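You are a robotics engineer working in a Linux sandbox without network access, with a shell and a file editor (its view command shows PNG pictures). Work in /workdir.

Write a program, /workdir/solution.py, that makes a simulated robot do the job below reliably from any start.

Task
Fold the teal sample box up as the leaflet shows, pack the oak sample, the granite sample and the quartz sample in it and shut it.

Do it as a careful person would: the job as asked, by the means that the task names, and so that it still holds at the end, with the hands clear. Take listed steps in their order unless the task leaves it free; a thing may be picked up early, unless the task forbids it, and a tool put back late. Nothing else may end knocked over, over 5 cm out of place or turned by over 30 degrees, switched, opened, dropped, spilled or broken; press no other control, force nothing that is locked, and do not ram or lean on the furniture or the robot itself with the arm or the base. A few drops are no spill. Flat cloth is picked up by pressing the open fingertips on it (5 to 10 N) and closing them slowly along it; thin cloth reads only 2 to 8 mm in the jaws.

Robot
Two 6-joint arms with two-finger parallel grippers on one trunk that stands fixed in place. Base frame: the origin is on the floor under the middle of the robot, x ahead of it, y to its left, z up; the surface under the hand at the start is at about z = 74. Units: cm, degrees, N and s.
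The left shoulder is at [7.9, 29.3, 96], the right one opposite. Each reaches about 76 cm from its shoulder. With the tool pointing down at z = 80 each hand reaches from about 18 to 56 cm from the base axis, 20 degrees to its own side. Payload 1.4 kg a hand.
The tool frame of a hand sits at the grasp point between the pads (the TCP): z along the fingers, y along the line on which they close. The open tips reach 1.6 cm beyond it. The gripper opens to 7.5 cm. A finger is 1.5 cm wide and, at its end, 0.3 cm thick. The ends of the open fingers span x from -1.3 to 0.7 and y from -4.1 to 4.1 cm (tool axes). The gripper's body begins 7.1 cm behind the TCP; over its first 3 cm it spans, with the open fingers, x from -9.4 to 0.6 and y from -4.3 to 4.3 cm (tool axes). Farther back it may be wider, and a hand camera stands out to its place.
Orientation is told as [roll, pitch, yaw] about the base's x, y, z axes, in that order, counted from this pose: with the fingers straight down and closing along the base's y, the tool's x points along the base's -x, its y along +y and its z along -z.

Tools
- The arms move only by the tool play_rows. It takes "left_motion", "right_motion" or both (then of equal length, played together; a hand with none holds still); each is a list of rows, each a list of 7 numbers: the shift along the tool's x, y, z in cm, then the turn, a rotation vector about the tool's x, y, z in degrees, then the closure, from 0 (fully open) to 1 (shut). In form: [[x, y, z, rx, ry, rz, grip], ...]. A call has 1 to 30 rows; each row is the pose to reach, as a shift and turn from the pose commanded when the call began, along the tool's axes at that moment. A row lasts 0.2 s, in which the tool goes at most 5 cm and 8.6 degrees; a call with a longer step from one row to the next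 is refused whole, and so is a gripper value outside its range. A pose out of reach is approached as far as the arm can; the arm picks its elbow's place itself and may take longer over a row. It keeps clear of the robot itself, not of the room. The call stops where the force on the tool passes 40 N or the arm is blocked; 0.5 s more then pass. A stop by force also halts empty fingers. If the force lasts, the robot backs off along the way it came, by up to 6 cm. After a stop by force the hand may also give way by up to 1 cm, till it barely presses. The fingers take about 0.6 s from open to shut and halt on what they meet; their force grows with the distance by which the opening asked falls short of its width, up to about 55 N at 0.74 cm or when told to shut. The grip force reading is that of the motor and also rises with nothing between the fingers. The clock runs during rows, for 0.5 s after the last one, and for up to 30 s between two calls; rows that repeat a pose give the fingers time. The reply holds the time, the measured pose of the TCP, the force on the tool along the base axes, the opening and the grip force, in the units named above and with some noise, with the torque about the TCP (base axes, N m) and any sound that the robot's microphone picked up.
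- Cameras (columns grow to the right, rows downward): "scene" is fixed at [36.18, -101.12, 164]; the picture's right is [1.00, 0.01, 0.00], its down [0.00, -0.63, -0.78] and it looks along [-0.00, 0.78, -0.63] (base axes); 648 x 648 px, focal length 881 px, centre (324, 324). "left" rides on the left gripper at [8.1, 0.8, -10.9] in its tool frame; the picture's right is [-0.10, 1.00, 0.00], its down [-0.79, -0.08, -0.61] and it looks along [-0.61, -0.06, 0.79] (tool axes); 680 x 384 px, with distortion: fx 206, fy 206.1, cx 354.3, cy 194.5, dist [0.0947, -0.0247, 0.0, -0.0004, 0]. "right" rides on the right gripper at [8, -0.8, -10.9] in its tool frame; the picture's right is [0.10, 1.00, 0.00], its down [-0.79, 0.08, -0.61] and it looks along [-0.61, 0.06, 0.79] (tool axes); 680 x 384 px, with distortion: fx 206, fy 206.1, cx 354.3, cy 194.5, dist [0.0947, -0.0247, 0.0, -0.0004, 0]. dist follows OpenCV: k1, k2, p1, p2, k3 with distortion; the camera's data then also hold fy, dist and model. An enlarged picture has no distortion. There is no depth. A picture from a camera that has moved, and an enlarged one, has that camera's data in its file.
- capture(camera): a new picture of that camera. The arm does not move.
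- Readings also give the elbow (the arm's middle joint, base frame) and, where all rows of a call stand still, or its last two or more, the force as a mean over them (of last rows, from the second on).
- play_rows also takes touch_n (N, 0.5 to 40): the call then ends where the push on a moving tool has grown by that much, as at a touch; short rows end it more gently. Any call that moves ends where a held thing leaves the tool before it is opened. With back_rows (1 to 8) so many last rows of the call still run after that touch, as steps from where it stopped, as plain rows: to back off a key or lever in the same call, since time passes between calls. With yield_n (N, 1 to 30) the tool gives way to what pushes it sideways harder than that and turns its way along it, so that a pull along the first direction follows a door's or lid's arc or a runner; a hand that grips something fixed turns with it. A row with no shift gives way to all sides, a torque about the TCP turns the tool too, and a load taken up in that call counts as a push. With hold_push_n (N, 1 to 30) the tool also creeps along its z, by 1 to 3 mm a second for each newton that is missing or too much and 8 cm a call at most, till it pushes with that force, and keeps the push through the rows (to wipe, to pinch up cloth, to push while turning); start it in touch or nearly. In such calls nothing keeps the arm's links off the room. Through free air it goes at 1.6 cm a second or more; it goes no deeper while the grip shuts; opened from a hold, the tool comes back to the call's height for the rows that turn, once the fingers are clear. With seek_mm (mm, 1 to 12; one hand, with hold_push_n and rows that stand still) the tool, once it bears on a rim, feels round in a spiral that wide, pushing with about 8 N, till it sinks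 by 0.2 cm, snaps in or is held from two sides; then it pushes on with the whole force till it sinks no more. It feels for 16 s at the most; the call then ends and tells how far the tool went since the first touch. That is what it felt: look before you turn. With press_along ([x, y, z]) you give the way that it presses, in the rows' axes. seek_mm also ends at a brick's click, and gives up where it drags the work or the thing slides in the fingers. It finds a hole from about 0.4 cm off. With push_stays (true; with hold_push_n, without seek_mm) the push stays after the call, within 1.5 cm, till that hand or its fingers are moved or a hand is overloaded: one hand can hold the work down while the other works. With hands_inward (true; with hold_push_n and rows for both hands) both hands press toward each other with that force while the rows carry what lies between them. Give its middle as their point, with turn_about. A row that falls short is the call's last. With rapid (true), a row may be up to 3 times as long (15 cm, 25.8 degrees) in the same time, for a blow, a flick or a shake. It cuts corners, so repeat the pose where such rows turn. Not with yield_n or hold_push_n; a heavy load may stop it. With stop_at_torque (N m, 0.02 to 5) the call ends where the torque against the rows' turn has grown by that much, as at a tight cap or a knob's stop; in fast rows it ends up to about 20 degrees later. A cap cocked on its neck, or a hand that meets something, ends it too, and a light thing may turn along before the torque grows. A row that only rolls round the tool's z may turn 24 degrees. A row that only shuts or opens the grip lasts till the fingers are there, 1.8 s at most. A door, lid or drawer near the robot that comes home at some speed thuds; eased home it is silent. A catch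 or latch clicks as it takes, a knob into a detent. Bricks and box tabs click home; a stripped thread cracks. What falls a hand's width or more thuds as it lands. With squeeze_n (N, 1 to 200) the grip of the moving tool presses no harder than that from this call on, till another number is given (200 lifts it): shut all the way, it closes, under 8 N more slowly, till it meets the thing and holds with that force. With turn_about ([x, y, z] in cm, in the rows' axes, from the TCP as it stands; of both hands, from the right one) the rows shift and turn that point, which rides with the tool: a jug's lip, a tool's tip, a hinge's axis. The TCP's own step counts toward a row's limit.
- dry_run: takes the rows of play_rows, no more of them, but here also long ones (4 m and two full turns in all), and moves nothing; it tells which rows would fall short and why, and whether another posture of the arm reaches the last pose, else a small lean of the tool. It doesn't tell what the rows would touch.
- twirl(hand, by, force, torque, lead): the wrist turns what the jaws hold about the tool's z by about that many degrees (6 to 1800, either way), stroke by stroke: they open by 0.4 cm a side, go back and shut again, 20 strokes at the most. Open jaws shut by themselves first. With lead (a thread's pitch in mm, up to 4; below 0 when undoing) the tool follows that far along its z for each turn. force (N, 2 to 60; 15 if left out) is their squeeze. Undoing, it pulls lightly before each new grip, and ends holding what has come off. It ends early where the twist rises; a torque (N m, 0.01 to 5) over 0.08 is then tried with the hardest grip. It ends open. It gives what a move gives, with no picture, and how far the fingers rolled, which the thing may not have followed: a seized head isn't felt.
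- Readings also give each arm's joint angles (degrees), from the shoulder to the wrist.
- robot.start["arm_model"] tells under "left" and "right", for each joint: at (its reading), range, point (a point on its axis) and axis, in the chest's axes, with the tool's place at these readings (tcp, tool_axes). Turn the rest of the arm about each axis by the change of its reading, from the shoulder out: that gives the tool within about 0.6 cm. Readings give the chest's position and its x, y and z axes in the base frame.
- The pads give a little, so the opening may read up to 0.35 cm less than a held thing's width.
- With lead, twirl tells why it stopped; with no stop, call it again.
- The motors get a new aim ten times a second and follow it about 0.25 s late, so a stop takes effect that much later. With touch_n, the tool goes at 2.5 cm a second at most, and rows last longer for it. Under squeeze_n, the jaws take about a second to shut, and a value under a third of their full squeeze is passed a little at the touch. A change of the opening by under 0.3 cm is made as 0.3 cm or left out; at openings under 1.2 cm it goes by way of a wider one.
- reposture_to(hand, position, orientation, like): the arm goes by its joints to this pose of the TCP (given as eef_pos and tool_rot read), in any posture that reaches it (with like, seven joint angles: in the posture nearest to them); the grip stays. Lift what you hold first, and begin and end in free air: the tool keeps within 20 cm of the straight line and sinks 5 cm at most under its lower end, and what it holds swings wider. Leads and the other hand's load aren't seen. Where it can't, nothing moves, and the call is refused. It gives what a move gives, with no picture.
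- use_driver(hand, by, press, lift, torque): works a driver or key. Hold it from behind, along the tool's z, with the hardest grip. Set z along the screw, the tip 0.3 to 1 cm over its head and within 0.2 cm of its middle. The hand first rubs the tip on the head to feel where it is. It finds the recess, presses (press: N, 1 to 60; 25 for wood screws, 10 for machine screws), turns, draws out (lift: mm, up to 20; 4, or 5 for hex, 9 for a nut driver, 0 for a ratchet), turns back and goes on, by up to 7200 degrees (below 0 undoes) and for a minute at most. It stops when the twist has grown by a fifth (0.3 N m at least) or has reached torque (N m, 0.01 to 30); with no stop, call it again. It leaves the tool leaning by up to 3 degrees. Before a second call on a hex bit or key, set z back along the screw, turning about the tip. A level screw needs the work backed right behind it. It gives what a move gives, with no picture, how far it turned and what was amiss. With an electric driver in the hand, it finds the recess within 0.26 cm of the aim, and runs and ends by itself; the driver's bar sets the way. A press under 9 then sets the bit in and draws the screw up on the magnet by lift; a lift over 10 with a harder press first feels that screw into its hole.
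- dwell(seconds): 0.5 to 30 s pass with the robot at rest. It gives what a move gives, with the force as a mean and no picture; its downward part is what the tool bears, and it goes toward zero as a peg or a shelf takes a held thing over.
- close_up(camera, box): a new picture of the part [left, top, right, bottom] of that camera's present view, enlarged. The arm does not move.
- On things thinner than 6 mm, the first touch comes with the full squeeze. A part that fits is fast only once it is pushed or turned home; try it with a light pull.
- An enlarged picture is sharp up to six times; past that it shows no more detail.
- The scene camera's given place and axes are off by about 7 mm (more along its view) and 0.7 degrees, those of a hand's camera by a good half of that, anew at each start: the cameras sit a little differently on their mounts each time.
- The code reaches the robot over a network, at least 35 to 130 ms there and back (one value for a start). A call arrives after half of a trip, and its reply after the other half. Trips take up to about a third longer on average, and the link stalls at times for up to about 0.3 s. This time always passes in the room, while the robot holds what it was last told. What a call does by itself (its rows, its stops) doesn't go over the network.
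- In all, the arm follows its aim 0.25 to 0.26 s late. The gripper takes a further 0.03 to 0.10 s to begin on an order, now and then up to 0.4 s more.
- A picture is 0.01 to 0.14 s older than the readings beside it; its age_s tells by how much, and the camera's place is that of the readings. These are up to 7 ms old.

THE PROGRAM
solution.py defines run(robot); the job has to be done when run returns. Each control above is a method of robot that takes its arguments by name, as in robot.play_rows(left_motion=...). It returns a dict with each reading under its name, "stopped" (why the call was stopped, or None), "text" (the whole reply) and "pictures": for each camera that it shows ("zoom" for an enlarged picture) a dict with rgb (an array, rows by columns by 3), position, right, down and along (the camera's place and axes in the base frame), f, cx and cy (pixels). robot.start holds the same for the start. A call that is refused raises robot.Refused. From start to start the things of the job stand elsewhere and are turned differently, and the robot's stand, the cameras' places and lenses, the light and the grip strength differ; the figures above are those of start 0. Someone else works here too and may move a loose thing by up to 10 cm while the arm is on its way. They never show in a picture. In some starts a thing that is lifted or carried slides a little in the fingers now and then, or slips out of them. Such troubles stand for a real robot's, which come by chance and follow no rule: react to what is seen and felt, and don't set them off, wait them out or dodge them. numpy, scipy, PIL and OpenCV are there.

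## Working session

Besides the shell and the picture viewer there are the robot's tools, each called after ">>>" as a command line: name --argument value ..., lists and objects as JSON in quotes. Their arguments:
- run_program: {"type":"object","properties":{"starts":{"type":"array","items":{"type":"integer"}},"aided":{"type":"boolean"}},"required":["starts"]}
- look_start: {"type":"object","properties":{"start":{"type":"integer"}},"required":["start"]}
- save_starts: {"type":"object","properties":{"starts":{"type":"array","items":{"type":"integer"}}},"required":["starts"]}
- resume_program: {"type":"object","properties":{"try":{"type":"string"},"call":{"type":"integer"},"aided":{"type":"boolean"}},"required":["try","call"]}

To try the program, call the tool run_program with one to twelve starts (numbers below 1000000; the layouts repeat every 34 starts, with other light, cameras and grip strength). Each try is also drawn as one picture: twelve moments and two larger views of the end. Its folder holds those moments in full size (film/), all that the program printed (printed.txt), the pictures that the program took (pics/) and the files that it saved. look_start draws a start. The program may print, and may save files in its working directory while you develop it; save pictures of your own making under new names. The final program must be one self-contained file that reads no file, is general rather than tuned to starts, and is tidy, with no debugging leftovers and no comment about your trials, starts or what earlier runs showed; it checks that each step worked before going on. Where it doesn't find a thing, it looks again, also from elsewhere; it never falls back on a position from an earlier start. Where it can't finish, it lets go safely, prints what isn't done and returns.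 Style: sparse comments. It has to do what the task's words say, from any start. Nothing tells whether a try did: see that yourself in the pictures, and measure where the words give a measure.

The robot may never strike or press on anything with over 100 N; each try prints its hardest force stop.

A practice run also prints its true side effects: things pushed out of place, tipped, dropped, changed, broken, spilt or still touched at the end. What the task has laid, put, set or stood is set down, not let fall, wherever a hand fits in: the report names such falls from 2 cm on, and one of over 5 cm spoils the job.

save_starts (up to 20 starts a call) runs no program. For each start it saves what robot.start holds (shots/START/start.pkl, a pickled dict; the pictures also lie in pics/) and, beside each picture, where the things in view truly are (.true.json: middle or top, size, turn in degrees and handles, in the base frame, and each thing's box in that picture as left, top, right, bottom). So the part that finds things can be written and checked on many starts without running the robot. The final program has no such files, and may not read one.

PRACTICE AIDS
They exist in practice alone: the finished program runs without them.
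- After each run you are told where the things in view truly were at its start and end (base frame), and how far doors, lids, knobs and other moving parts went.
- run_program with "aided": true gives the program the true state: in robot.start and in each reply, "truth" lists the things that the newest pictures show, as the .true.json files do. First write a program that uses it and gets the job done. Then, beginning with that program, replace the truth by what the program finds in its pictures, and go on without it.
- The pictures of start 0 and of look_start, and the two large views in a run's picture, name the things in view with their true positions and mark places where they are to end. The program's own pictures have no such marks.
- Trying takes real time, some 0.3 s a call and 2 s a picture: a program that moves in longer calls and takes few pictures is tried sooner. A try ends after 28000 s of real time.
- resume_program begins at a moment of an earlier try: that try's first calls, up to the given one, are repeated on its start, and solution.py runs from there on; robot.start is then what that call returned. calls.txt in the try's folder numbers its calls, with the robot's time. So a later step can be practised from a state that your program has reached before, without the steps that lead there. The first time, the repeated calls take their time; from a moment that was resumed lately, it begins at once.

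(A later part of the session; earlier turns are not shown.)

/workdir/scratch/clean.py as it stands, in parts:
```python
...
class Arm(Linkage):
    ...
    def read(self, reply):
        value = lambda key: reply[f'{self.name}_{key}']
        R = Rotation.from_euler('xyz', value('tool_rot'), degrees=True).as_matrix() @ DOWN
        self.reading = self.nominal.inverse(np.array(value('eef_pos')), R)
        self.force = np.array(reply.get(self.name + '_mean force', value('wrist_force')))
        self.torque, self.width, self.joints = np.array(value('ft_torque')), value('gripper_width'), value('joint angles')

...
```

```bash
cd /workdir; cat > scratch/unused.py <<'E'
import ast,re,sys,collections
src=open(sys.argv[1]).read(); t=ast.parse(src)
loads=collections.Counter()
for n in ast.walk(t):
    if isinstance(n,ast.Name) and isinstance(n.ctx,ast.Load): loads[n.id]+=1
    if isinstance(n,ast.Attribute) and isinstance(n.ctx,ast.Load): loads[n.attr]+=1
for n in ast.walk(t):
    if isinstance(n,(ast.FunctionDef,ast.ClassDef)) and not loads[n.name] and not n.name.startswith('__'): print('def',n.name,n.lineno)
    if isinstance(n,ast.Attribute) and isinstance(n.ctx,ast.Store) and not loads[n.attr]: print('attr',n.attr,n.lineno)
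    if isinstance(n,(ast.Import,ast.ImportFrom)):
        for a in n.names:
            if not loads[a.asname or a.name]: print('import',a.name,n.lineno)
for n in t.body:
    if isinstance(n,ast.Assign):
        for x in ast.walk(n):
            if isinstance(x,ast.Name) and isinstance(x.ctx,ast.Store) and not loads[x.id]: print('const',x.id,n.lineno)
for f in ast.walk(t):
    if isinstance(f,ast.FunctionDef):
        l={x.id for x in ast.walk(f) if isinstance(x,ast.Name) and isinstance(x.ctx,ast.Load)}
        s={x.id for x in ast.walk(f) if isinstance(x,ast.Name) and isinstance(x.ctx,ast.Store)}|{a.arg for a in f.args.args}
        if s-l-{'_','self'}: print('local',f.name,s-l-{'_','self'})
import builtins
defined={x.id for x in ast.walk(t) if isinstance(x,ast.Name) and isinstance(x.ctx,ast.Store)}|{x.name for x in ast.walk(t) if isinstance(x,(ast.FunctionDef,ast.ClassDef))}|{x.arg for x in ast.walk(t) if isinstance(x,ast.arg)}|set(dir(builtins))|{(a.asname or a.name) for x in ast.walk(t) if isinstance(x,(ast.Import,ast.ImportFrom)) for a in x.names}|{x.name for x in ast.walk(t) if isinstance(x,ast.ExceptHandler)}
print('undefined',{x.id for x in ast.walk(t) if isinstance(x,ast.Name)}-defined)
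stored={x.attr for x in ast.walk(t) if isinstance(x,ast.Attribute) and isinstance(x.ctx,ast.Store)}|defined
print('self attrs undefined',{x.attr for x in ast.walk(t) if isinstance(x,ast.Attribute) and isinstance(x.value,ast.Name) and x.value.id in('self','arm','job','box','stroke')}-stored)
E
python scratch/unused.py scratch/clean.py; wc -l scratch/clean.py; sed -n 1,420p scratch/clean.py
```

```text
import minimize 9
def run 1840
local go {'gap'}
undefined set()
self attrs undefined set()
1850 scratch/clean.py
import re
from contextlib import suppress
from functools import partial
from itertools import product

import cv2
import numpy as np
from scipy.ndimage import gaussian_filter1d
from scipy.optimize import minimize
from scipy.spatial.transform import Rotation

X, Y, Z = np.eye(3)
DOWN = np.diag([-1., 1., -1.])
TABLE = 74.0


class Trouble(Exception):
    pass


def dot(a, b):
    return (a * b).sum(-1)


def norm(a):
    return np.linalg.norm(a, axis=-1)


def apply(R, v):
    return (R @ np.asarray(v, float)[..., None])[..., 0]


def sind(a):
    return np.sin(np.radians(a))


def cosd(a):
    return np.cos(np.radians(a))


def turn(axis, degrees=1):
    w = np.asarray(axis, float) * np.asarray(degrees, float)[..., None]
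    return Rotation.from_rotvec(w.reshape(-1, 3), degrees=True).as_matrix().reshape(w.shape + (3,))


def rotvec(R):
    return Rotation.from_matrix(R).as_rotvec(degrees=True)


def heading(degrees):
    return np.stack([cosd(degrees), sind(degrees), 0. * np.asarray(degrees)], -1)


def bearing(v):
    return np.degrees(np.arctan2(v[..., 1], v[..., 0]))


def wrap(degrees):
    return (degrees + 180) % 360 - 180


def grid(*ranges):
    return np.stack(np.meshgrid(*ranges, indexing='ij'), -1).reshape(-1, len(ranges)).astype(float)


# ---- The arms

LINKS = 2.0, 26.4, 25.22, 7.35
WRIST = np.array([-4.4, 0, -16.63])
Q_MIN = np.array([-140, -88, 0, -74, -88, -118])
Q_MAX = np.array([140, 118, 161, 101.5, 88, 118])
STIFFNESS = np.radians([8000, 8000, 8000, 1000, 1000, 1000.])
TIP = np.array([0, 0, 1.6])


def row_of_balls(a, b, count, radius):
    return np.c_[np.linspace(a, b, count), np.full(count, radius)]


FINGER = np.vstack([row_of_balls([.05, .15, 1.1], [-.1, 1, -5], 5, .55), row_of_balls([-1.2, .25, .25], [-3.4, .5, -2.1], 3, .5),
                    row_of_balls([-4.8, .7, -3.3], [-8.5, 1, -5.3], 3, .55)])
BODY = np.vstack([row_of_balls([-1.2, s, -8.6], [-7.6, s, -8.6], 3, .7) for s in (3.26, -3.26)]
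                 + [row_of_balls([-4.4, 0, -10], [-4.4, 0, -17], 3, .8), row_of_balls([10.4, 0, -8.6], [1, 0, -12.5], 4, .75)])
RADII = np.r_[FINGER[:, 3], FINGER[:, 3], BODY[:, 3], 3.7, 3.8, 5, [3.3] * 6, [5.5] * 3]
ALL = np.ones(len(RADII), bool)
BULK = ~np.isin(np.arange(len(RADII)), [i + first for i in (0, 1, 2, 5) for first in (0, len(FINGER))])
BONES = np.array([(i + first, j + first) for first in (0, len(FINGER)) for i, j in ((0, 4), (0, 5), (5, 7), (7, 10))] + [(31, 34)]).T
OUTLINE = np.array([[x, side * (.22 + .2 * h), -h] for h in np.arange(0, 4.4, .25) for x in (.65, -.6 - .93 * h) for side in (1, -1)])

# The links as the robot's own collision check sees them: x, y, z and radius of balls
SHELL = {
    'upper arm': np.array([[0, 0, 8, 5.5], [.2, 0, 15.5, 3.4], [.3, -.2, 23.5, 5.1], [2.2, 6.4, 31.3, 1.9]]),
    'forearm': np.array([[-4.3, -3.6, 3.8, 5], [-2.2, .1, 13, 3.3], [-.1, 0, 19.1, 3.1], [-1.3, 0, 21.5, 4.1]]),
    'bend': np.array([[0, 0, .4, 5]]),
    'wrist': np.array([[-2.2, -7.8, -3.7, .3], [.2, -7.9, -2.8, 1.7], [2.3, -9, -1.6, .5], [-2, -8.7, -1.4, 1], [0, -.1, -1.2, 3.2],
                       [0, -4.9, -.7, 2.9], [1.4, -7.2, -.6, 1.8], [0, -6.5, 0, 3.1], [2.5, -8.8, .2, .7], [-2.3, -8.7, .6, .9],
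                       [0, .1, 1.4, 3.1], [1.5, -8.5, 1.8, 1.1], [-1.4, -8.7, 2.1, .9], [.1, -8.4, 2.3, 1.2]]),
    'hand': np.array([[-9.4, -1.1, -10.7, .3], [-8.3, 4.2, -8.7, .4], [.2, -3.3, -7.9, .6], [-8.4, -4.3, -7.7, .5], [-9.5, 1.6, -7.6, .5],
                      [-8.8, 3.9, -7.2, .5], [-.1, 3.6, -7, .8], [0, -3.7, -6.4, .3]]),
    'camera': np.array([[8.4, 2.1, -13.4, .3], [8.8, -.3, -13.3, .4], [6.3, 0, -12.5, .4], [3.5, .5, -12.3, .8], [9.8, 1.9, -12.3, .5],
                        [10.1, .1, -12.2, .3], [9.1, .1, -10.9, .5], [8.8, 2, -10.9, .4]]),
    'finger': np.array([[-9.2, 2.3, -6.7, .4], [-5.3, 2.6, -6.6, .5], [-.8, 2.6, -6.2, .3], [.7, 2.4, -5.8, .4], [-9.2, 0, -5.2, .5],
                        [-9.1, 2.4, -5.1, .3], [-5.8, 2.1, -4, .4], [.6, 1.6, -3.7, .5], [-2.9, 1.2, -1.4, .4], [.8, .9, -1.2, .3],
                        [.7, .2, 1.5, .4], [-1.4, 0, 1.6, .3]]),
}
SHELL_RADII = np.vstack([*SHELL.values(), SHELL['finger']])[:, 3]


class Linkage:
    def __init__(self, shoulder):
        self.shoulder = np.array(shoulder, float)

    def inverse(self, p, R):
        """Joint angles for tool poses; a negative elbow angle means out of reach."""
        off, upper, fore, short = LINKS
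        w = p + R @ WRIST - self.shoulder
        a = bearing(w)
        out, side, z = heading(a), heading(a + 90), R[..., 2]
        t = np.arctan2(dot(z, out), z[..., 2]) % (2 * np.pi)
        axis = np.cross(out * np.sin(t)[..., None] + Z * np.cos(t)[..., None], side)
        r, h = dot(w, out) - short * np.sin(t) - off, w[..., 2] - short * np.cos(t)
        c = (r * r + h * h - upper ** 2 - fore ** 2) / (2 * upper * fore)
        b = np.arccos(np.clip(c, -1, 1))
        s = np.arctan2(r, h) - np.arctan2(fore * np.sin(b), upper + fore * np.cos(b))
        return np.degrees(np.stack([np.radians(a), s, b - np.maximum(c - 1, 0), t - s - b, -np.arcsin(np.clip(dot(z, side), -1, 1)),
                                    np.arctan2(dot(R[..., 1], axis), -dot(R[..., 0], axis))], -1))

    def chain(self, q):
        """Tool position and rotation, and the joints' points and axes."""
        off, upper, fore, short = LINKS
        out, side = heading(q[..., 0]), heading(q[..., 0] + 90)
        pitch = np.cumsum(q[..., 1:4], -1)[..., None]
        d = out[..., None, :] * sind(pitch) + Z * cosd(pitch)
        root = self.shoulder + off * out
        elbow = root + upper * d[..., 0, :]
        bend = elbow + fore * d[..., 1, :]
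        wrist = bend + short * d[..., 2, :]
        axis = np.cross(d[..., 2, :], side)
        z = d[..., 2, :] * cosd(q[..., 4:5]) - side * sind(q[..., 4:5])
        w, c, s = np.cross(z, axis), cosd(q[..., 5:]), sind(q[..., 5:])
        R = np.stack([-axis * c - w * s, axis * s - w * c, z], -1)
        points = np.stack([self.shoulder + 0 * out, root, elbow, bend, wrist, wrist], -2)
        return wrist - R @ WRIST, R, points, np.stack([Z + 0 * out, side, side, side, -axis, z], -2)

    def forward(self, q):
        return self.chain(q)[:2]

    def reach(self, point, R, on_tool=TIP):
        return self.inverse(point - apply(R, on_tool), R)

    def give(self, q, point, force, torque=0):
        """How far the soft joints yield while the hand exerts a force at a point."""
        _, _, points, axes = self.chain(q)
        moment = np.cross(np.asarray(point)[..., None, :] - points, np.asarray(force, float)[..., None, :])
        return dot(moment + torque, axes) / STIFFNESS

    def strained(self, q, point, force):
        """The command that exerts the force at q, cut back where the strain passes 1: an arm that trails further counts as blocked."""
        give = self.give(q, point, force)
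        lag = norm(self.forward(q + give)[0] - self.forward(q)[0])
        strain = np.maximum((lag - .38 * norm(force)) / 4.2, np.abs(give[..., :3]).max(-1) / 9.4)
        return q + give / np.maximum(strain, 1)[..., None], strain

    def loaded(self, q, point, force):
        return self.strained(q, point, force)[0]

    def balls(self, q, grip):
        p, R, points, axes = self.chain(q)
        finger = FINGER[:, :3] + 3.75 * (1 - grip) * Y
        on_tool = np.vstack([finger, finger * [1, -1, 1], BODY[:, :3]])
        root, elbow, bend, wrist = (points[..., i, :] for i in (1, 2, 3, 4))
        arm = [wrist - 6.37 * axes[..., 4, :], wrist - 1.69 * axes[..., 4, :], bend]
        arm += [elbow + (bend - elbow) * s for s in np.linspace(0, .85, 6)] + [root + (elbow - root) * s for s in (.3, .55, .8)]
        return np.concatenate([p[..., None, :] + on_tool @ np.swapaxes(R, -1, -2), np.stack(arm, -2)], -2)

    def shell(self, q, grip):
        p, R, points, axes = self.chain(q)
        spans = np.diff(points[..., 1:5, :], axis=-2) / np.array(LINKS)[1:, None]
        ys, zs = axes[..., 1:5, :], np.concatenate([spans, axes[..., 5:, :]], -2)
        frames, finger = np.stack([np.cross(ys, zs), ys, zs], -2), SHELL['finger'][:, :3] + 3.75 * (1 - grip) * Y
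        on_tool = np.vstack([SHELL['hand'][:, :3], SHELL['camera'][:, :3] * [1, np.sign(self.shoulder[1]), 1], finger, finger * [1, -1, 1]])
        parts = [points[..., i + 1, None, :] + balls[:, :3] @ frames[..., i, :, :] for i, balls in enumerate(list(SHELL.values())[:4])]
        return np.concatenate(parts + [p[..., None, :] + on_tool @ np.swapaxes(R, -1, -2)], -2)


def camera_pose(picture):
    axes = np.c_[picture['right'], picture['down'], picture['along']]
    return np.array(picture['position'], float), Rotation.from_matrix(axes).as_matrix()


class Arm(Linkage):
    """An arm as it truly stands; `nominal` is the arm that the motors read and are told."""

    def __init__(self, name, start):
        self.name, self.side = name, 1 if name == 'left' else -1
        self.nominal = Linkage([6, 30 * self.side, 96])
        self.errors = np.zeros(15)
        self.read(start)
        (p, R), (at, axes) = self.nominal.forward(self.reading), camera_pose(start['pictures'][name])
        self.mount = (at - p) @ R, R.T @ axes
        self.order, self.grip = self.reading, float(np.clip(1 - self.width / 7.5, 0, 1))
        self.unsure, self.tried = False, []
        self.home = self.nominal.inverse(np.array([31, 30 * self.side, 98.]), DOWN)

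    offset = property(lambda self: self.errors[:6])
    shoulder = property(lambda self: self.nominal.shoulder + self.errors[6:9])
    now = property(lambda self: self.reading + self.offset)
    q = property(lambda self: self.order + self.offset)
    parked = property(lambda self: self.home + self.offset)
    closure = property(lambda self: min(self.grip, 1 - self.width / 7.5))
    occupied = property(lambda self: self.told(np.array([self.q, self.now]), self.closure))
    aside = property(lambda self: self.parked + [40 * self.side, 0, 0, 0, 0, 0])

    def read(self, reply):
        value = lambda key: reply[f'{self.name}_{key}']
        R = Rotation.from_euler('xyz', value('tool_rot'), degrees=True).as_matrix() @ DOWN
        self.reading = self.nominal.inverse(np.array(value('eef_pos')), R)
        self.force = np.array(reply.get(self.name + '_mean force', value('wrist_force')))
        self.torque, self.width, self.joints = np.array(value('ft_torque')), value('gripper_width'), value('joint angles')

    def at(self, q):
        return np.allclose(self.q, q)

    def tip(self, on_tool=TIP, q=None):
        p, R = self.forward(self.now if q is None else q)
        return p + apply(R, on_tool)

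    def lens(self):
        """The camera's pose on the tool."""
        return self.mount[0] + self.errors[9:12], turn(self.errors[12:]) @ self.mount[1]

    def told(self, q, grip):
        return self.nominal.shell(q - self.offset, grip)

    def crowded(self, q):
        """Whether the other arm, at these joint angles, comes near this one's parking place."""
        return arm_gap(self.shell(self.parked, 0), self.other.shell(q, 0)) < 10

    def slack(self, q):
        room = np.minimum(q - self.offset - Q_MIN, Q_MAX - q + self.offset)
        room[..., 2] = (room[..., 2] - 19) / 2
        return room.min(-1)

    def gaps(self, q, grip, other):
        """To the beam, as told and as it truly stands, and to the other arm."""
        told = self.told(q, grip)
        return np.array([trunk_gap(told), trunk_gap(self.shell(q, grip)) + .2, arm_gap(told, other)])

    def raised(self, q, height, grip=None, other=None):
        """The same tool rotation higher up, shifted a little if the reach, the beam or the other arm asks for it."""
        (p, R), back = self.forward(q), -heading(q[0])
        if height <= 2:
            return self.inverse(p + Z * height, R)
        grip, other = self.closure if grip is None else grip, self.other.occupied if other is None else other
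        for shift, rise in product((0, 2 * back, 1.5 * X, 4 * back, 3 * X, 7 * back, 5 * X), (height, .7 * height)):
            up = self.inverse(p + Z * rise + shift, R)
            gaps = self.gaps(np.linspace(q, up, 5), grip, other)
            if self.slack(up) > 0 and (gaps.min(1) > np.minimum(gaps[:, 0] - .05, .6)).all():
                return up
        return q


def trunk_gap(B):
    """Least gap between each shell and the beam that carries the arms."""
    d = np.abs(B - [0, 0, 82.4]) - [15.5, 43.2, 2.8]
    return (norm(np.maximum(d, 0)) + np.minimum(d.max(-1), 0) - SHELL_RADII).min(-1) - 0.7


def arm_gap(A, B):
    """Least gap between each shell in A and all the shells in B."""
    A, B = np.float32(A), np.float32(B).reshape(-1, len(SHELL_RADII), 3)
    square = np.inf
    for shell in B:
        square = np.minimum(square, dot(shell, shell) - 2 * (A.reshape(-1, 3) @ shell.T).reshape(*A.shape[:-1], -1))
    return (np.sqrt(np.abs(square + dot(A, A)[..., None])) - np.float32(SHELL_RADII + SHELL_RADII[:, None])).min((-1, -2))


def room_gap(B, slabs):
    gap = (B[..., 2] - TABLE - RADII)[..., BULK].min(-1)
    for centre, axes, size, which in slabs:
        local = (B - centre[..., None, :]) @ axes
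        d = np.abs(local[..., which, :]) - size
        a, b = (local[..., ends[which[BONES].all(0)], :] for ends in BONES)
        share = a[..., 2] / (a[..., 2] - b[..., 2] + 1e-9)
        pierced = np.where(np.abs(share - .5) < .5, (np.abs(a + share[..., None] * (b - a)) - size)[..., :2].max(-1) - .5, np.inf)
        gap = np.minimum(gap, np.minimum(pierced.min(-1), (norm(np.maximum(d, 0)) + np.minimum(d.max(-1), 0) - RADII[which]).min(-1)))
    return gap


# ---- The box: u runs to its right, v toward its lid

CARD = 0.3
# name: parent, middle of the crease and outward heading on the flat blank, length, half the extent along the crease
PANELS = {
    'floor': (None, (0, -8.15), 90, 16.3, 9.65),
    'left side': ('floor', (-9.65, 0), 180, 4.95, 7.81),
    'right side': ('floor', (9.65, 0), 0, 4.95, 7.81),
    'left front ear': ('left side', (-12.2, -7.81), -90, 6.05, 2.22),
    'right front ear': ('right side', (12.2, -7.81), -90, 6.05, 2.22),
    'left back ear': ('left side', (-12.2, 7.81), 90, 5.65, 2.22),
    'right back ear': ('right side', (12.2, 7.81), 90, 5.65, 2.22),
    'front wall': ('floor', (0, -8.15), -90, 4.92, 9.8),
    'wall top': ('front wall', (0, -13.07), -90, .68, 9.4),
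    'inner wall': ('wall top', (0, -13.75), -90, 4.8, 9.3),
    'back wall': ('floor', (0, 8.15), 90, 4.91, 9.65),
    'lid': ('back wall', (0, 13.06), 90, 15.29, 9.21),
    'left wing': ('lid', (-9.21, 21), 180, 4.05, 6.5),
    'right wing': ('lid', (9.21, 21), 0, 4.05, 6.5),
    'flap': ('lid', (0, 28.35), 90, 4.05, 8.4),
}
HINGES = list(PANELS)[1:]
# Convex pieces of the blank's right half
PIECES = [
    ('floor', [(9.65, -8.15), (9.65, 8.15)]),
    ('front wall', [(9.8, -13.07), (9.8, -8.15)]),
    ('wall top', [(9.42, -13.75), (9.42, -13.07)]),
    ('inner wall', [(9.15, -18.55), (9.42, -13.75)]),
    ('back wall', [(9.68, 8.15), (9.68, 13.06)]),
    ('lid', [(9.21, 13.06), (9.21, 28.35)]),
    ('flap', [(8.68, 28.35), (7.5, 32.4)]),
    ('inner wall', [(3.85, -18.87), (6.85, -18.87), (7.15, -18.55), (3.55, -18.55)]),
    ('right side', [(9.65, -7.81), (14.6, -7.81), (14.6, 7.81), (9.65, 7.81)]),
    ('right front ear', [(10, -13.87), (13.5, -13.87), (14.43, -11.8), (14.43, -7.81), (10, -7.81)]),
    ('right back ear', [(10, 7.81), (14.43, 7.81), (14.43, 11.4), (13.5, 13.45), (10, 13.45)]),
    ('right wing', [(9.21, 13.62), (10.6, 14.2), (11.8, 15.45), (12.7, 16.9), (13.27, 18.1), (13.27, 26.1), (9.21, 27.75)]),
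    ('slot', [(3.55, -7.68), (7.15, -7.68), (7.15, -7.32), (3.55, -7.32)]),
]


def lineage(name):
    return [] if name == 'floor' else [name] + lineage(PANELS[name][0])


class Piece:
    """A prism of card, with points along its cut edges."""

    def __init__(self, name, corners):
        self.teal = name != 'slot'
        self.name, half = name if self.teal else 'floor', CARD / 2 + .01 * (not self.teal)
        a = self.corners = np.c_[corners, np.zeros(len(corners))]
        b = np.roll(a, -1, 0)
        along = (b - a) / norm(b - a)[:, None]
        self.sides, self.middles = np.cross(along, Z), (a + b) / 2
        self.normals, self.offsets = np.vstack([Z, -Z, self.sides]), np.r_[half, half, dot(self.sides, a)]
        counts = np.ceil(norm(b - a) / .6).astype(int)
        rim = np.concatenate([p + np.outer(np.arange(.5, n) / n, q - p) for p, q, n in zip(a, b, counts)])
        self.rim, self.along = np.r_[rim + half * Z, rim - half * Z], np.tile(np.repeat(along, counts, 0), (2, 1))

    def join(self, pieces):
        def covered(points):
            return self.teal & np.any([(points @ p.normals.T < p.offsets).all(-1) for p in pieces if p.teal], 0)
        cut = ~covered(self.rim * [1, 1, 0] + .05 * np.cross(self.along, Z))
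        self.rim, self.along = self.rim[cut], self.along[cut]
        self.colours = np.r_[self.teal, self.teal, covered(self.middles + .05 * self.sides)]


def cut_blank():
    pieces = []
    for name, corners in PIECES:
        twin = [(-u, v) for u, v in corners[::-1]]
        if len(corners) == 2:
            pieces.append(Piece(name, corners + twin))
        else:
            pieces += [Piece(name, corners), Piece(name.replace('right', 'left'), twin)]
    for piece in pieces:
        piece.join(pieces)
    return pieces


BLANK = cut_blank()


class Box:
    def __init__(self, pose, angle=()):
        self.pose, self.angle = np.array(pose, float), {**dict.fromkeys(HINGES, 0.), **dict(angle)}
        self.frames = {'floor': (turn(Z, self.pose[2]), np.array([*self.pose[:2], TABLE + CARD / 2]))}

    def folded(self, angle):
        return Box(self.pose, {**self.angle, **angle})

    def moved(self, pose):
        return Box(pose, self.angle)

    def frame(self, name):
        """Rotation and shift that carry a panel from the flat blank to the room."""
        if name not in self.frames:
            parent, middle, out = PANELS[name][:3]
            (R, t), fold, middle = self.frame(parent), turn(heading(out - 90), self.angle[name]), np.array([*middle, 0])
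            self.frames[name] = R @ fold, t + apply(R, middle - fold @ middle)
        return self.frames[name]

    def point(self, name, u, v, w=0):
        R, t = self.frame(name)
        return t + apply(R, np.stack(np.broadcast_arrays(u, v, w), -1))

    def crease(self, name):
        """Middle of a panel's crease, its axis, and the parent's outward direction and inner normal."""
        parent, middle, out = PANELS[name][:3]
        R, t = self.frame(parent)
        return t + R @ [*middle, 0], R @ heading(out - 90), R @ heading(out), R[:, 2]

    def corners(self, names=PANELS):
        return np.concatenate([self.point(p.name, *p.corners.T) for p in BLANK if p.name in names])

    def slabs(self, touched=(), spared=()):
        """The panels that stand up, each with the balls of the arm that must keep off it."""
        found = []
        for name, (_, middle, out, length, half) in PANELS.items():
            R, t = self.frame(name)
            centre = t + apply(R, [*middle, 0] + heading(out) * length / 2)
            axes, size = R @ turn(Z, out), np.array([length / 2, half, CARD / 2])
            if name not in spared and np.max(centre[..., 2] + np.abs(axes[..., 2, :]) @ size) > TABLE + .6:
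                found.append((centre, axes, size, BULK if name in touched else ALL))
        return found


# ---- Seeing the box

APEX = np.array([[.45, -3.98, 1.6], [.45, 3.98, 1.6]])
ARM_SPREAD = np.array([.7, .6, .6, 3, 3, 2, 1.2, 1.2, 1, .35, .35, .35, .45, .45, .45])
```

```bash
cd /workdir; cat arms.py survey.py
```

```text
from room import *

# ---- Moving


def leaning(tilts, yaw_step=20):
    """Tool rotations: every yaw, leaning every way by the given angles."""
    leans = [turn(heading(a), t) for t in tilts for a in range(0, 360 if t else 1, 30)]
    return (np.array(leans)[:, None] @ turn(Z, np.arange(0, 360, yaw_step)) @ DOWN).reshape(-1, 3, 3)


def tilt_of(R):
    return np.degrees(np.arccos(np.clip(-R[..., 2, 2], -1, 1)))


def bulge(R, toward, depth):
    """How far the lowest centimetres of the shut fingers stand out from their tip in a direction."""
    points = OUTLINE @ np.swapaxes(R, -1, -2)
    return np.where(points[..., 2] < depth, dot(points, toward[..., None, :]), 0).max(-1)


class Stroke:
    """The best of many ways to lead a point of the tool along a path; it can be done if margin > 0."""

    def __init__(self, arm, rotations, points, forces=(0, 0, 0), on_tool=TIP, grip=1, cost=0, slabs=(), avoid=None):
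        R = rotations if rotations.ndim == 4 else rotations[:, None]
        points = np.asarray(points, float) + np.zeros((len(R), 1, 1))
        q = arm.reach(points, R + np.zeros(points.shape + (3,)), on_tool)
        margin = arm.slack(q).min(-1) / 4
        cost = cost + np.zeros(len(R)) + sum(.35 * np.exp(-(norm(q[:, 0] - tried) / 15) ** 2) for tried in arm.tried)
        merit = lambda margin, cost: np.minimum(margin, 2) + 3 * np.minimum(margin - 1, 0) - cost
        order = np.argsort(-merit(margin, cost))
        self.arm, self.grip, self.points, self.score, self.margin = arm, grip, points[0], -np.inf, min(margin.max(), -1)
        for part in np.array_split(order, len(order) // 60 + 1):
            part = part[(margin[part] > -.5) & (merit(margin[part], cost[part]) > self.score)]
            if not len(part):
                continue
            command, strain = arm.strained(q[part], points[part], np.broadcast_to(forces, points.shape)[part])
            cost[part] += np.interp(strain.max(-1), [.6, 1, 3], [0, .3, 7])
            told = arm.told(np.stack([q[part], command], 2), grip)
            room = np.min([margin[part], arm.slack(command).min(-1) / 4, trunk_gap(told).min((1, 2)) - .5], 0)
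            checks = [lambda left: room_gap(arm.balls(q[part[left]], grip), slabs).min(-1) + .6,
                      lambda left: trunk_gap(arm.shell(q[part[left]], grip)).min(-1) - .2]
            if avoid is not None:
                checks += [lambda left: arm_gap(arm.shell(q[part[left]], grip), avoid[0]).min(-1) - .3,
                           lambda left: arm_gap(told[left], avoid[1]).min((1, 2)) - .7]
            for check in checks:
                left = (room > -.5) & (merit(room, cost[part]) > self.score)
                if left.any():
                    room[left] = np.minimum(room[left], check(left))
            i = np.argmax(np.where(room > -.5, merit(room, cost[part]), -np.inf))
            if merit(room, cost[part])[i] > self.score and room[i] > -.5:
                self.score, self.margin, self.choice = merit(room, cost[part])[i], room[i], part[i]
                self.q, self.points, self.command = q[part[i]], points[part[i]], command[i]
                self.R, self.swept = arm.forward(self.q)[1], (arm.shell(self.q, grip), told[i])


def best(strokes):
    return max(strokes, key=lambda stroke: stroke.score)


def route(arm, start, goal, slabs, grip, other, effort=0):
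    """The least gap and the joint angles of a way through the air, coming down from above."""
    def gaps(q):
        room = room_gap(arm.balls(q, grip), slabs), arm.slack(q) + 7, arm.tip(q=q)[..., 2] - TABLE - 1
        *beam, apart = arm.gaps(q, grip, other)
        return np.min(room, 0), np.minimum(apart, np.min(beam, 0) + .3)

    def clearer(q):
        steps = q + rng.normal(size=(200, 6)) * [3, 3, 4, 5, 5, 10]
        room, apart = gaps(np.linspace(q, steps, 4)[1:])
        safety = np.min([room.min(0), apart.min(0), arm.slack(steps)], 0).clip(None, 2)
        return steps[np.argmax(3 * safety + apart[-1].clip(None, 4) - norm((steps - arm.parked) / [8, 20, 20, 20, 20, 60]))]

    def lifted(clear):
        return [[arm.raised(q, max(TABLE + clear - arm.forward(q)[0][2], 0), grip, other)] for q in (start, goal)]
    found, rng, ends = (-np.inf, None), np.random.default_rng(0), lifted(7)
    tight = gaps(np.array([start, goal]))[1]
    for trial in range(3 + effort):
        if trial > 2:
            ends = [end + [clearer(end[-1])] * int(gaps(end[-1])[1] < 9) for end in ends]
        first, last = lifted((7, 12, 20)[trial]) if trial < 3 else ends
        for via in ([], [np.r_[arm.parked[:3], last[-1][3:]]], [arm.parked]):
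            way = np.array([start, *first, *via, *last[::-1], goal])
            room, apart = gaps(np.linspace(way[:-1], way[1:], 16))
            for near, gap in zip((apart[:, :min(len(first), 2)], apart[:, -min(len(last), 2):]), tight):
                near[:] = (near - min(gap - .3, 0)) * 1.9 / np.clip(gap, .3, 1.9)
            found = max(found, (min(room[:, 1:-1].min(), apart.min()) - .5, way[1:]), key=lambda f: f[0])
            if found[0] > 1:
                return found
    return found


class Body:
    """The robot's two arms and its cameras."""

    def __init__(self, robot):
        self.robot, self.reply, self.clicked = robot, robot.start, False
        self.arms = left, right = Arm('left', robot.start), Arm('right', robot.start)
        left.other, right.other = right, left
        self.scene = View(robot.start['pictures']['scene'])

    def take(self, reply):
        self.reply = reply
        self.clicked |= 'click' in (reply.get('heard') or '')
        for arm in self.arms:
            arm.read(reply)

    def rows(self, arm, path, grips, speed, spin):
        rows, now = [], np.r_[arm.q, arm.grip if np.ndim(grips) else grips]
        for goal in np.c_[path, np.broadcast_to(grips, len(path))]:
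            if rows and np.allclose(goal, now):
                continue
            for count in range(1, 300):
                between = np.linspace(now, goal, count + 1)
                p, R = arm.nominal.forward(between[:, :6] - arm.offset)
                if norm(np.diff(p, axis=0)).max() <= speed and norm(rotvec(np.swapaxes(R[:-1], 1, 2) @ R[1:])).max() <= spin:
                    break
            rows += list(between[1:])
            now = goal
        return rows

    def play(self, paths, grip=None, speed=4., spin=8., rest=2, carrying=False, **options):
        """Leads the arms through lists of joint angles; False if a stop or a limit cut it short."""
        rows = {arm: self.rows(arm, path, arm.grip if grip is None else grip, speed, spin) for arm, path in paths.items()}
        count = max(map(len, rows.values())) + rest
        rows = {arm: np.array(r + r[-1:] * (count - len(r))) for arm, r in rows.items()}
        for first in range(0, count, 30):
            part, motion = {arm: r[first:first + 30] for arm, r in rows.items()}, {}
            for arm, r in part.items():
                (p0, R0), (p, R) = arm.nominal.forward(arm.order), arm.nominal.forward(r[:, :6] - arm.offset)
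                motion[arm.name + '_motion'] = np.c_[(p - p0) @ R0, rotvec(R0.T @ R), r[:, 6].clip(0, 1)].tolist()
            self.take(self.robot.play_rows(**motion, **options))
            stop, text = self.reply['stopped'] or '', self.reply['text']
            for arm, r in part.items():
                arm.order, arm.grip = self.reached(arm, np.r_[[arm.order], r[:, :6] - arm.offset], text), r[-1, 6]
            if not stop and 'short by' not in text:
                continue
            for arm in self.arms:
                arm.unsure = True
                if stop and arm in part or f'({arm.name} hand)' in stop:
                    arm.order = arm.reading
            row = re.search(r'in row (\d+)', text)
            if carrying or not row or 'left the tool' not in text:
                return False
            left = {arm: r[min(first + int(row[1]), count - 1):] for arm, r in rows.items()}
            return self.play({arm: r[:, :6] for arm, r in left.items()}, next(iter(left.values()))[:, 6], speed, spin, 0, **options)
        return True

    def reached(self, arm, orders, text):
        """Where the command has got to, if a row fell short."""
        short = re.search(r'(\w+) hand .*row (\d+): .*short by ([\d.]+) cm', text)
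        if not short:
            return orders[-1]
        before, last = orders[int(short[2]) - 1:][:2]
        step = norm(arm.nominal.forward(last)[0] - arm.nominal.forward(before)[0])
        return last + (before - last) * min(float(short[3]) / (step + .01), 1) * (short[1] == arm.name)

    def must(self, paths, *grip, **options):
        if not self.play(paths, *grip, **options):
            raise Trouble('a move was cut short')

    def jaws(self, arm, grip, rest=3, **options):
        return self.play({arm: [arm.q]}, grip, rest=rest, **options)

    def settle(self, arm, goal, near=.2, **options):
        """Takes up the slack of the joints until the tip stands where it should."""
        for _ in range(4):
            if norm(arm.tip() - arm.tip(q=goal)) > near:
                self.play({arm: [arm.q + np.clip(.8 * (goal - arm.now), -2, 2)]}, **options)

    def bear(self, arm, point, force):
        """Corrects the command until the hand is felt to exert the force at the point."""
        for _ in range(4):
            error = arm.loaded(arm.now, point, force) - arm.now - arm.give(arm.now, arm.tip(0 * Z), -arm.force, -100 * arm.torque)
            twist = 100 * arm.torque + np.cross(arm.tip(0 * Z) - point, arm.force)
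            if norm(twist[:2]) > 20 or norm((arm.force + force)[:2]) > 2:
                self.must({arm: [arm.q + np.clip(error, -4, 4)]})

    def release(self, arm, height=3, grip=None):
        """Takes the load off a hand, opens it if asked, and lifts it; outward first, if the beam is in the way."""
        self.play({arm: [arm.now]}, rest=0)
        if grip is not None:
            self.jaws(arm, grip)
        goal = arm.tip()[2] + height
        for _ in range(5):
            p, R = arm.forward(arm.q)
            way = [arm.inverse(p + 1.5 * X, R)] if "robot's body" in self.reply['text'] else []
            lifted = self.play({arm: way + [arm.raised([arm.q, *way][-1], goal - arm.tip()[2])]}, speed=2, rest=0)
            if not arm.unsure or lifted and norm(arm.tip() - arm.tip(q=arm.q)) < 1.5:
                return
            arm.order = arm.reading

    def anchor(self, arm):
        """Sets the commanded pose anew after a stop has left it in doubt."""
        if arm.unsure:
            p, R = arm.nominal.forward(arm.order)
            angles = Rotation.from_matrix(R @ DOWN).as_euler('xyz', degrees=True)
            with suppress(self.robot.Refused):
                self.take(self.robot.reposture_to(hand=arm.name, position=p.tolist(), orientation=angles.tolist(), like=arm.joints))
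                arm.unsure = False

    def picture(self, arm, window):
        view = View(self.robot.close_up(camera=arm.name if arm else 'scene', box=[int(v) for v in window])['pictures']['zoom'], arm)
        if not arm:
            view.given, view.spread = (self.scene.at, self.scene.R), self.scene.spread
            view.place()
        return view

    def look(self, arm, points, tiles=1):
        """Enlarged pictures of the points, from a hand's camera or, with no arm, the scene's."""
        given = self.robot.start['pictures'][arm.name if arm else 'scene']
        at, R = self.scene.at, self.scene.R
        if arm:
            p, tool = arm.forward(arm.now)
            at, R = p + tool @ arm.mount[0], tool @ arm.mount[1]
        d = (points - at) @ R
        d = d[d[:, 2] > .3 * norm(d)]
        xy = d[:, :2] / d[:, 2:]
        r2, (k1, k2) = dot(xy, xy)[:, None].clip(0, 3), given.get('dist', (0, 0))[:2]
        size = np.array(given['rgb'].shape[1::-1])
        pixels = np.clip([given['cx'], given['cy']] + given['f'] * xy * (1 + k1 * r2 + k2 * r2 ** 2), 0, size)
        if len(pixels) < 2:
            return []
        parts = np.array_split(pixels[np.argsort(pixels[:, np.ptp(pixels / size, axis=0).argmax()])], tiles)
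        cuts = [np.r_[part, following[:1]] for part, following in zip(parts, parts[1:] + parts[-1:])]
        return [self.picture(arm, np.r_[np.maximum(c.min(0) - size / 24, 0), np.minimum(c.max(0) + size / 24, size)]) for c in cuts]
from arms import *

# ---- Knowing where things are

COARSE, FINE = (4, 4, 3, 2, 1.2, .7, .4, .3, .3), (1.5, 1, .6, .4, .3, .3)
ANYWHERE = grid(np.arange(17, 79, 2), np.arange(-66, 63, 2), np.arange(0, 180, 30))


def sample_gap(pose, points):
    """Least distance over the table from a sample to the points."""
    d = np.abs((points * [1, 1, 0] - pose * [1, 1, 0]) @ turn(Z, pose[2]))[..., :2] - SAMPLE[:2]
    return norm(np.maximum(d, 0)).min(-1)


class Surveyor(Body):
    def __init__(self, robot):
        super().__init__(robot)
        self.box, self.loose, self.packed = Box([40, 0, 0]), {}, {}
        self.stirred, self.likely, self.lost, self.squared, self.laid, self.lever = [], [], [], set(), set(), {}
        self.doubted = self.pressed = False
        self.holder = None

    def slabs(self, box=None, touched=(), spared=()):
        """What the arms must keep off; for a box in another place, samples in its way count as gone."""
        box = box or self.box
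        leaning = turn(Z, self.leaflet[2]) @ turn(Y, LEAFLET_LEAN)
        found = [(np.r_[self.leaflet[:2], TABLE] + leaning[:, 2] * LEAFLET[2], leaning, LEAFLET + [1.4, 1.4, 0], ALL)]
        for name, pose in self.loose.items():
            if name not in spared and (np.array_equal(box.pose, self.box.pose) or sample_gap(pose, placed(self.outline, box.pose)) > 3):
                found.append((np.r_[pose[:2], TABLE + 1], turn(Z, pose[2]), SAMPLE + [1, 1, 1], ALL))
        return found + box.slabs(touched, spared)

    def leaflet_gap(self, points):
        depth, across, up = np.moveaxis((points - np.r_[self.leaflet[:2], TABLE]) @ turn(Z, self.leaflet[2]), -1, 0)
        return np.maximum(up * np.tan(np.radians(LEAFLET_LEAN)) - depth, np.abs(across) - LEAFLET[1]).min(-1)

    def way(self, arm, q):
        return route(arm, arm.q, q, self.slabs(), arm.closure, arm.other.occupied, 14)

    def go(self, arm, q, grip=None, **options):
        other = arm.other
        if other.at(other.parked) and other.crowded(np.array([arm.q, q])):
            self.play({other: [other.aside]}, rest=0)
        if grip not in (None, arm.grip):
            self.jaws(arm, grip, **options)
        gap, way = self.way(arm, q)
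        arm.tried.append(q)
        if gap < .5: self.log('route gap %.1f' % gap)  #dev
        if not self.play({arm: way}, **options):
            raise Trouble('the way was blocked')

    def park(self):
        failures = dict.fromkeys(self.arms, 0)
        while sum(failures.values()) < 7:
            goals = {arm: arm.aside if arm.crowded(arm.other.q) else arm.parked for arm in self.arms}
            away = [arm for arm in self.arms if not arm.at(goals[arm])]
            if not away:
                self.play({arm: [arm.q] for arm in self.arms}, 0, rest=1)
                for arm in self.arms:
                    self.anchor(arm)
                return
            arm = max(away, key=lambda arm: min(self.way(arm, goals[arm])[0], 1) - 3 * failures[arm])
            try:
                self.go(arm, goals[arm], rest=0)
            except Trouble:
                failures[arm] += 1
                self.release(arm, 2)
        raise Trouble('the arms cannot be drawn back')

    def overview(self, aside=0):
        """Steep pictures of the whole table."""
        views = []
        for x, z, pitch in ((29, 96.5, 5), (43, 101, -12), (51, 104, -27)):
            self.play({arm: [arm.reach(np.array([x, (32 + aside) * arm.side, z]), turn(Y, pitch) @ DOWN)] for arm in self.arms}, 0, rest=3)
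            views += [self.picture(arm, (left, 0, left + 320, 181)) for arm in self.arms for left in (40, 350)]
        self.play({arm: [arm.parked] for arm in self.arms})
        return views

    def tour(self, arm, count):
        """Pictures of the flat blank from postures as unlike as can be."""
        middle = self.box.point('floor', 0, 6)
        R = leaning([15, 32], 30)[:, None]
        tips = grid((28, 35, 42), middle[1] + np.arange(-12, 13, 8), (TABLE + 7, TABLE + 14))
        lens = tips + apply(R, arm.mount[0] - TIP)
        ray = apply(R, [-.35, 0, 1])
        aimed = (norm(lens + ray * ((TABLE - lens[..., 2]) / ray[..., 2])[..., None] - middle) < 13) & (ray[..., 2] < -.6)
        q = arm.reach(tips, R + 0 * lens[..., None])[aimed]
        q = q[arm.slack(q) > 10]
        B = arm.shell(q, 0)
        free = (trunk_gap(B) > 3) & (arm_gap(B, arm.other.shell(arm.other.q, 0)) > 4) & (room_gap(arm.balls(q, 0), self.slabs()) > 3)
        q, chosen, views = q[free], [arm.parked], []
        for _ in range(count):
            chosen.append(q[np.argmax(norm((q[:, None] - chosen) / [40, 40, 40, 30, 25, 90]).min(1))])
        for pose in sorted(chosen[1:], key=lambda pose: pose[5]):
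            self.go(arm, pose, 0, rest=3)
            views.append(self.picture(arm, (140, 10, 570, 253)))
        self.park()
        return views

    def study(self):
        """Finds the blank and, from pictures of it, how the arms truly stand; then all the rest."""
        for aside, count in ((0, 7), (8, 9), (-8, 11)):
            chart = self.overview(aside)
            for arm in self.arms:
                arm.table_colour = table_colour([view for view in chart if view.arm is arm])
            self.leaflet = find_leaflet(chart)[1]
            views = chart + [self.picture(None, (0, 0, *self.scene.rgb.shape[1::-1]))]
            spots = grid(np.arange(22, 62, 3), np.arange(-36, 37, 3), np.arange(-90, 90, 12))
            guesses = [find_box(chart, self.box, spots + [0, 0, yaw]) for yaw in (0, 180)]
            if self.calibrate(views, max(guesses, key=lambda guess: self.calibrate(views, guess))) < .4:
                continue
            tours = {arm: self.tour(arm, count) for arm in self.arms}
            fingertips = {arm: find_fingertips(tours[arm]) for arm in self.arms}
            self.box, shares = fit(self.box, sum(tours.values(), views), COARSE, {}, 2, fingertips)
            self.log('study %.2f' % shares['all'], self.box.pose, *[arm.errors for arm in self.arms])  #dev
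            if shares['all'] > .5 and all(np.abs(arm.errors / ARM_SPREAD).max() < 5 for arm in self.arms):
                self.scene.slip, self.scene.spread = views[-1].slip, np.repeat([.2, .1], 3)
                self.scene.place()
                self.leaflet, self.edge, self.places = find_leaflet(chart)[1], find_table_edge(chart), find_places(chart)
                return self.find_samples(SAMPLES, chart)
        raise Trouble('the flat box was not found')

    def calibrate(self, views, guess):
        for arm in self.arms:
            arm.errors = np.zeros(15)
        for view in views:
            view.slip = np.zeros(6)
        self.box, shares = fit(guess, views, COARSE, {}, 4, dict.fromkeys(self.arms, ()))
        return shares['all']

    def find_samples(self, names, views=None):
        poses = ANYWHERE[(self.leaflet_gap(placed(rectangle(5, 2.3, 1), ANYWHERE)) > -1) & (ANYWHERE[:, 0] > self.edge + 2)]
        for aside in (0, 8, -8, 16):
            views = views or self.overview(aside)
            found = {name: find_sample(views, name, poses) for name in names}
            self.log('samples', found, 'leaflet', self.leaflet, 'edge', self.edge)  #dev
            self.loose.update({name: pose for name, (score, pose) in found.items() if score > .9})
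            names, views = [name for name in names if found[name][0] <= .9], None
            if not names:
                return
        raise Trouble(f'the {names[0]} sample was not found')

    @property
    def outline(self):
        """Points all over the box, were it at the origin."""
        return spread_over(self.box.moved([0, 0, 0]))

    def survey(self):
        """Measures the box anew, the folds just worked on over their whole range."""
        self.park()
        views, box = [], self.box
        for aside in (None, 0, 8):
            if aside is not None:
                views = self.overview(aside)
                box = find_box(views, box, self.box.pose + grid(np.arange(-18, 19, 3), np.arange(-18, 19, 3), np.arange(-60, 61, 10)))
            around = np.r_[box.corners(), box.corners() * [1, 1, 0] + (TABLE + 5) * Z]
            views += [view for arm in self.arms for view in self.look(arm, around, 2)] + self.look(None, around)
            box = scanned = fit(box, views, COARSE, {}, 3)[0]
            for states in self.stirred:
                scanned = scan(scanned, views, states, 2 if len(states[0]) > 1 else .7)
            guesses = {box, scanned, *map(scanned.folded, self.likely)}
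            fits = [fit(guess, views, FINE, {name: 6 for name in HINGES if abs(guess.angle[name]) > .5}) for guess in guesses]
            box, shares = max(fits, key=lambda f: f[1]['score'])
            self.seen(box, shares)  #dev
            if shares['all'] > .4:
                self.box, self.stirred, self.likely = box, [], []
                return
        raise Trouble('the box was lost from view')

    def confirm(self, arm):
        """A last look before touching the box, in case it was moved."""
        around = self.box.corners()
        seen, shares = fit(self.box, self.look(arm, around) + self.look(None, around), FINE, {})
        self.log('confirm %.2f' % shares['all'], seen.pose - self.box.pose)  #dev
        self.doubted = not self.doubted and (shares['all'] < .3 or norm((seen.pose - self.box.pose) / [1, 1, 4]) > .7)
        if self.doubted:
            raise Trouble('the box is not where it was')
```

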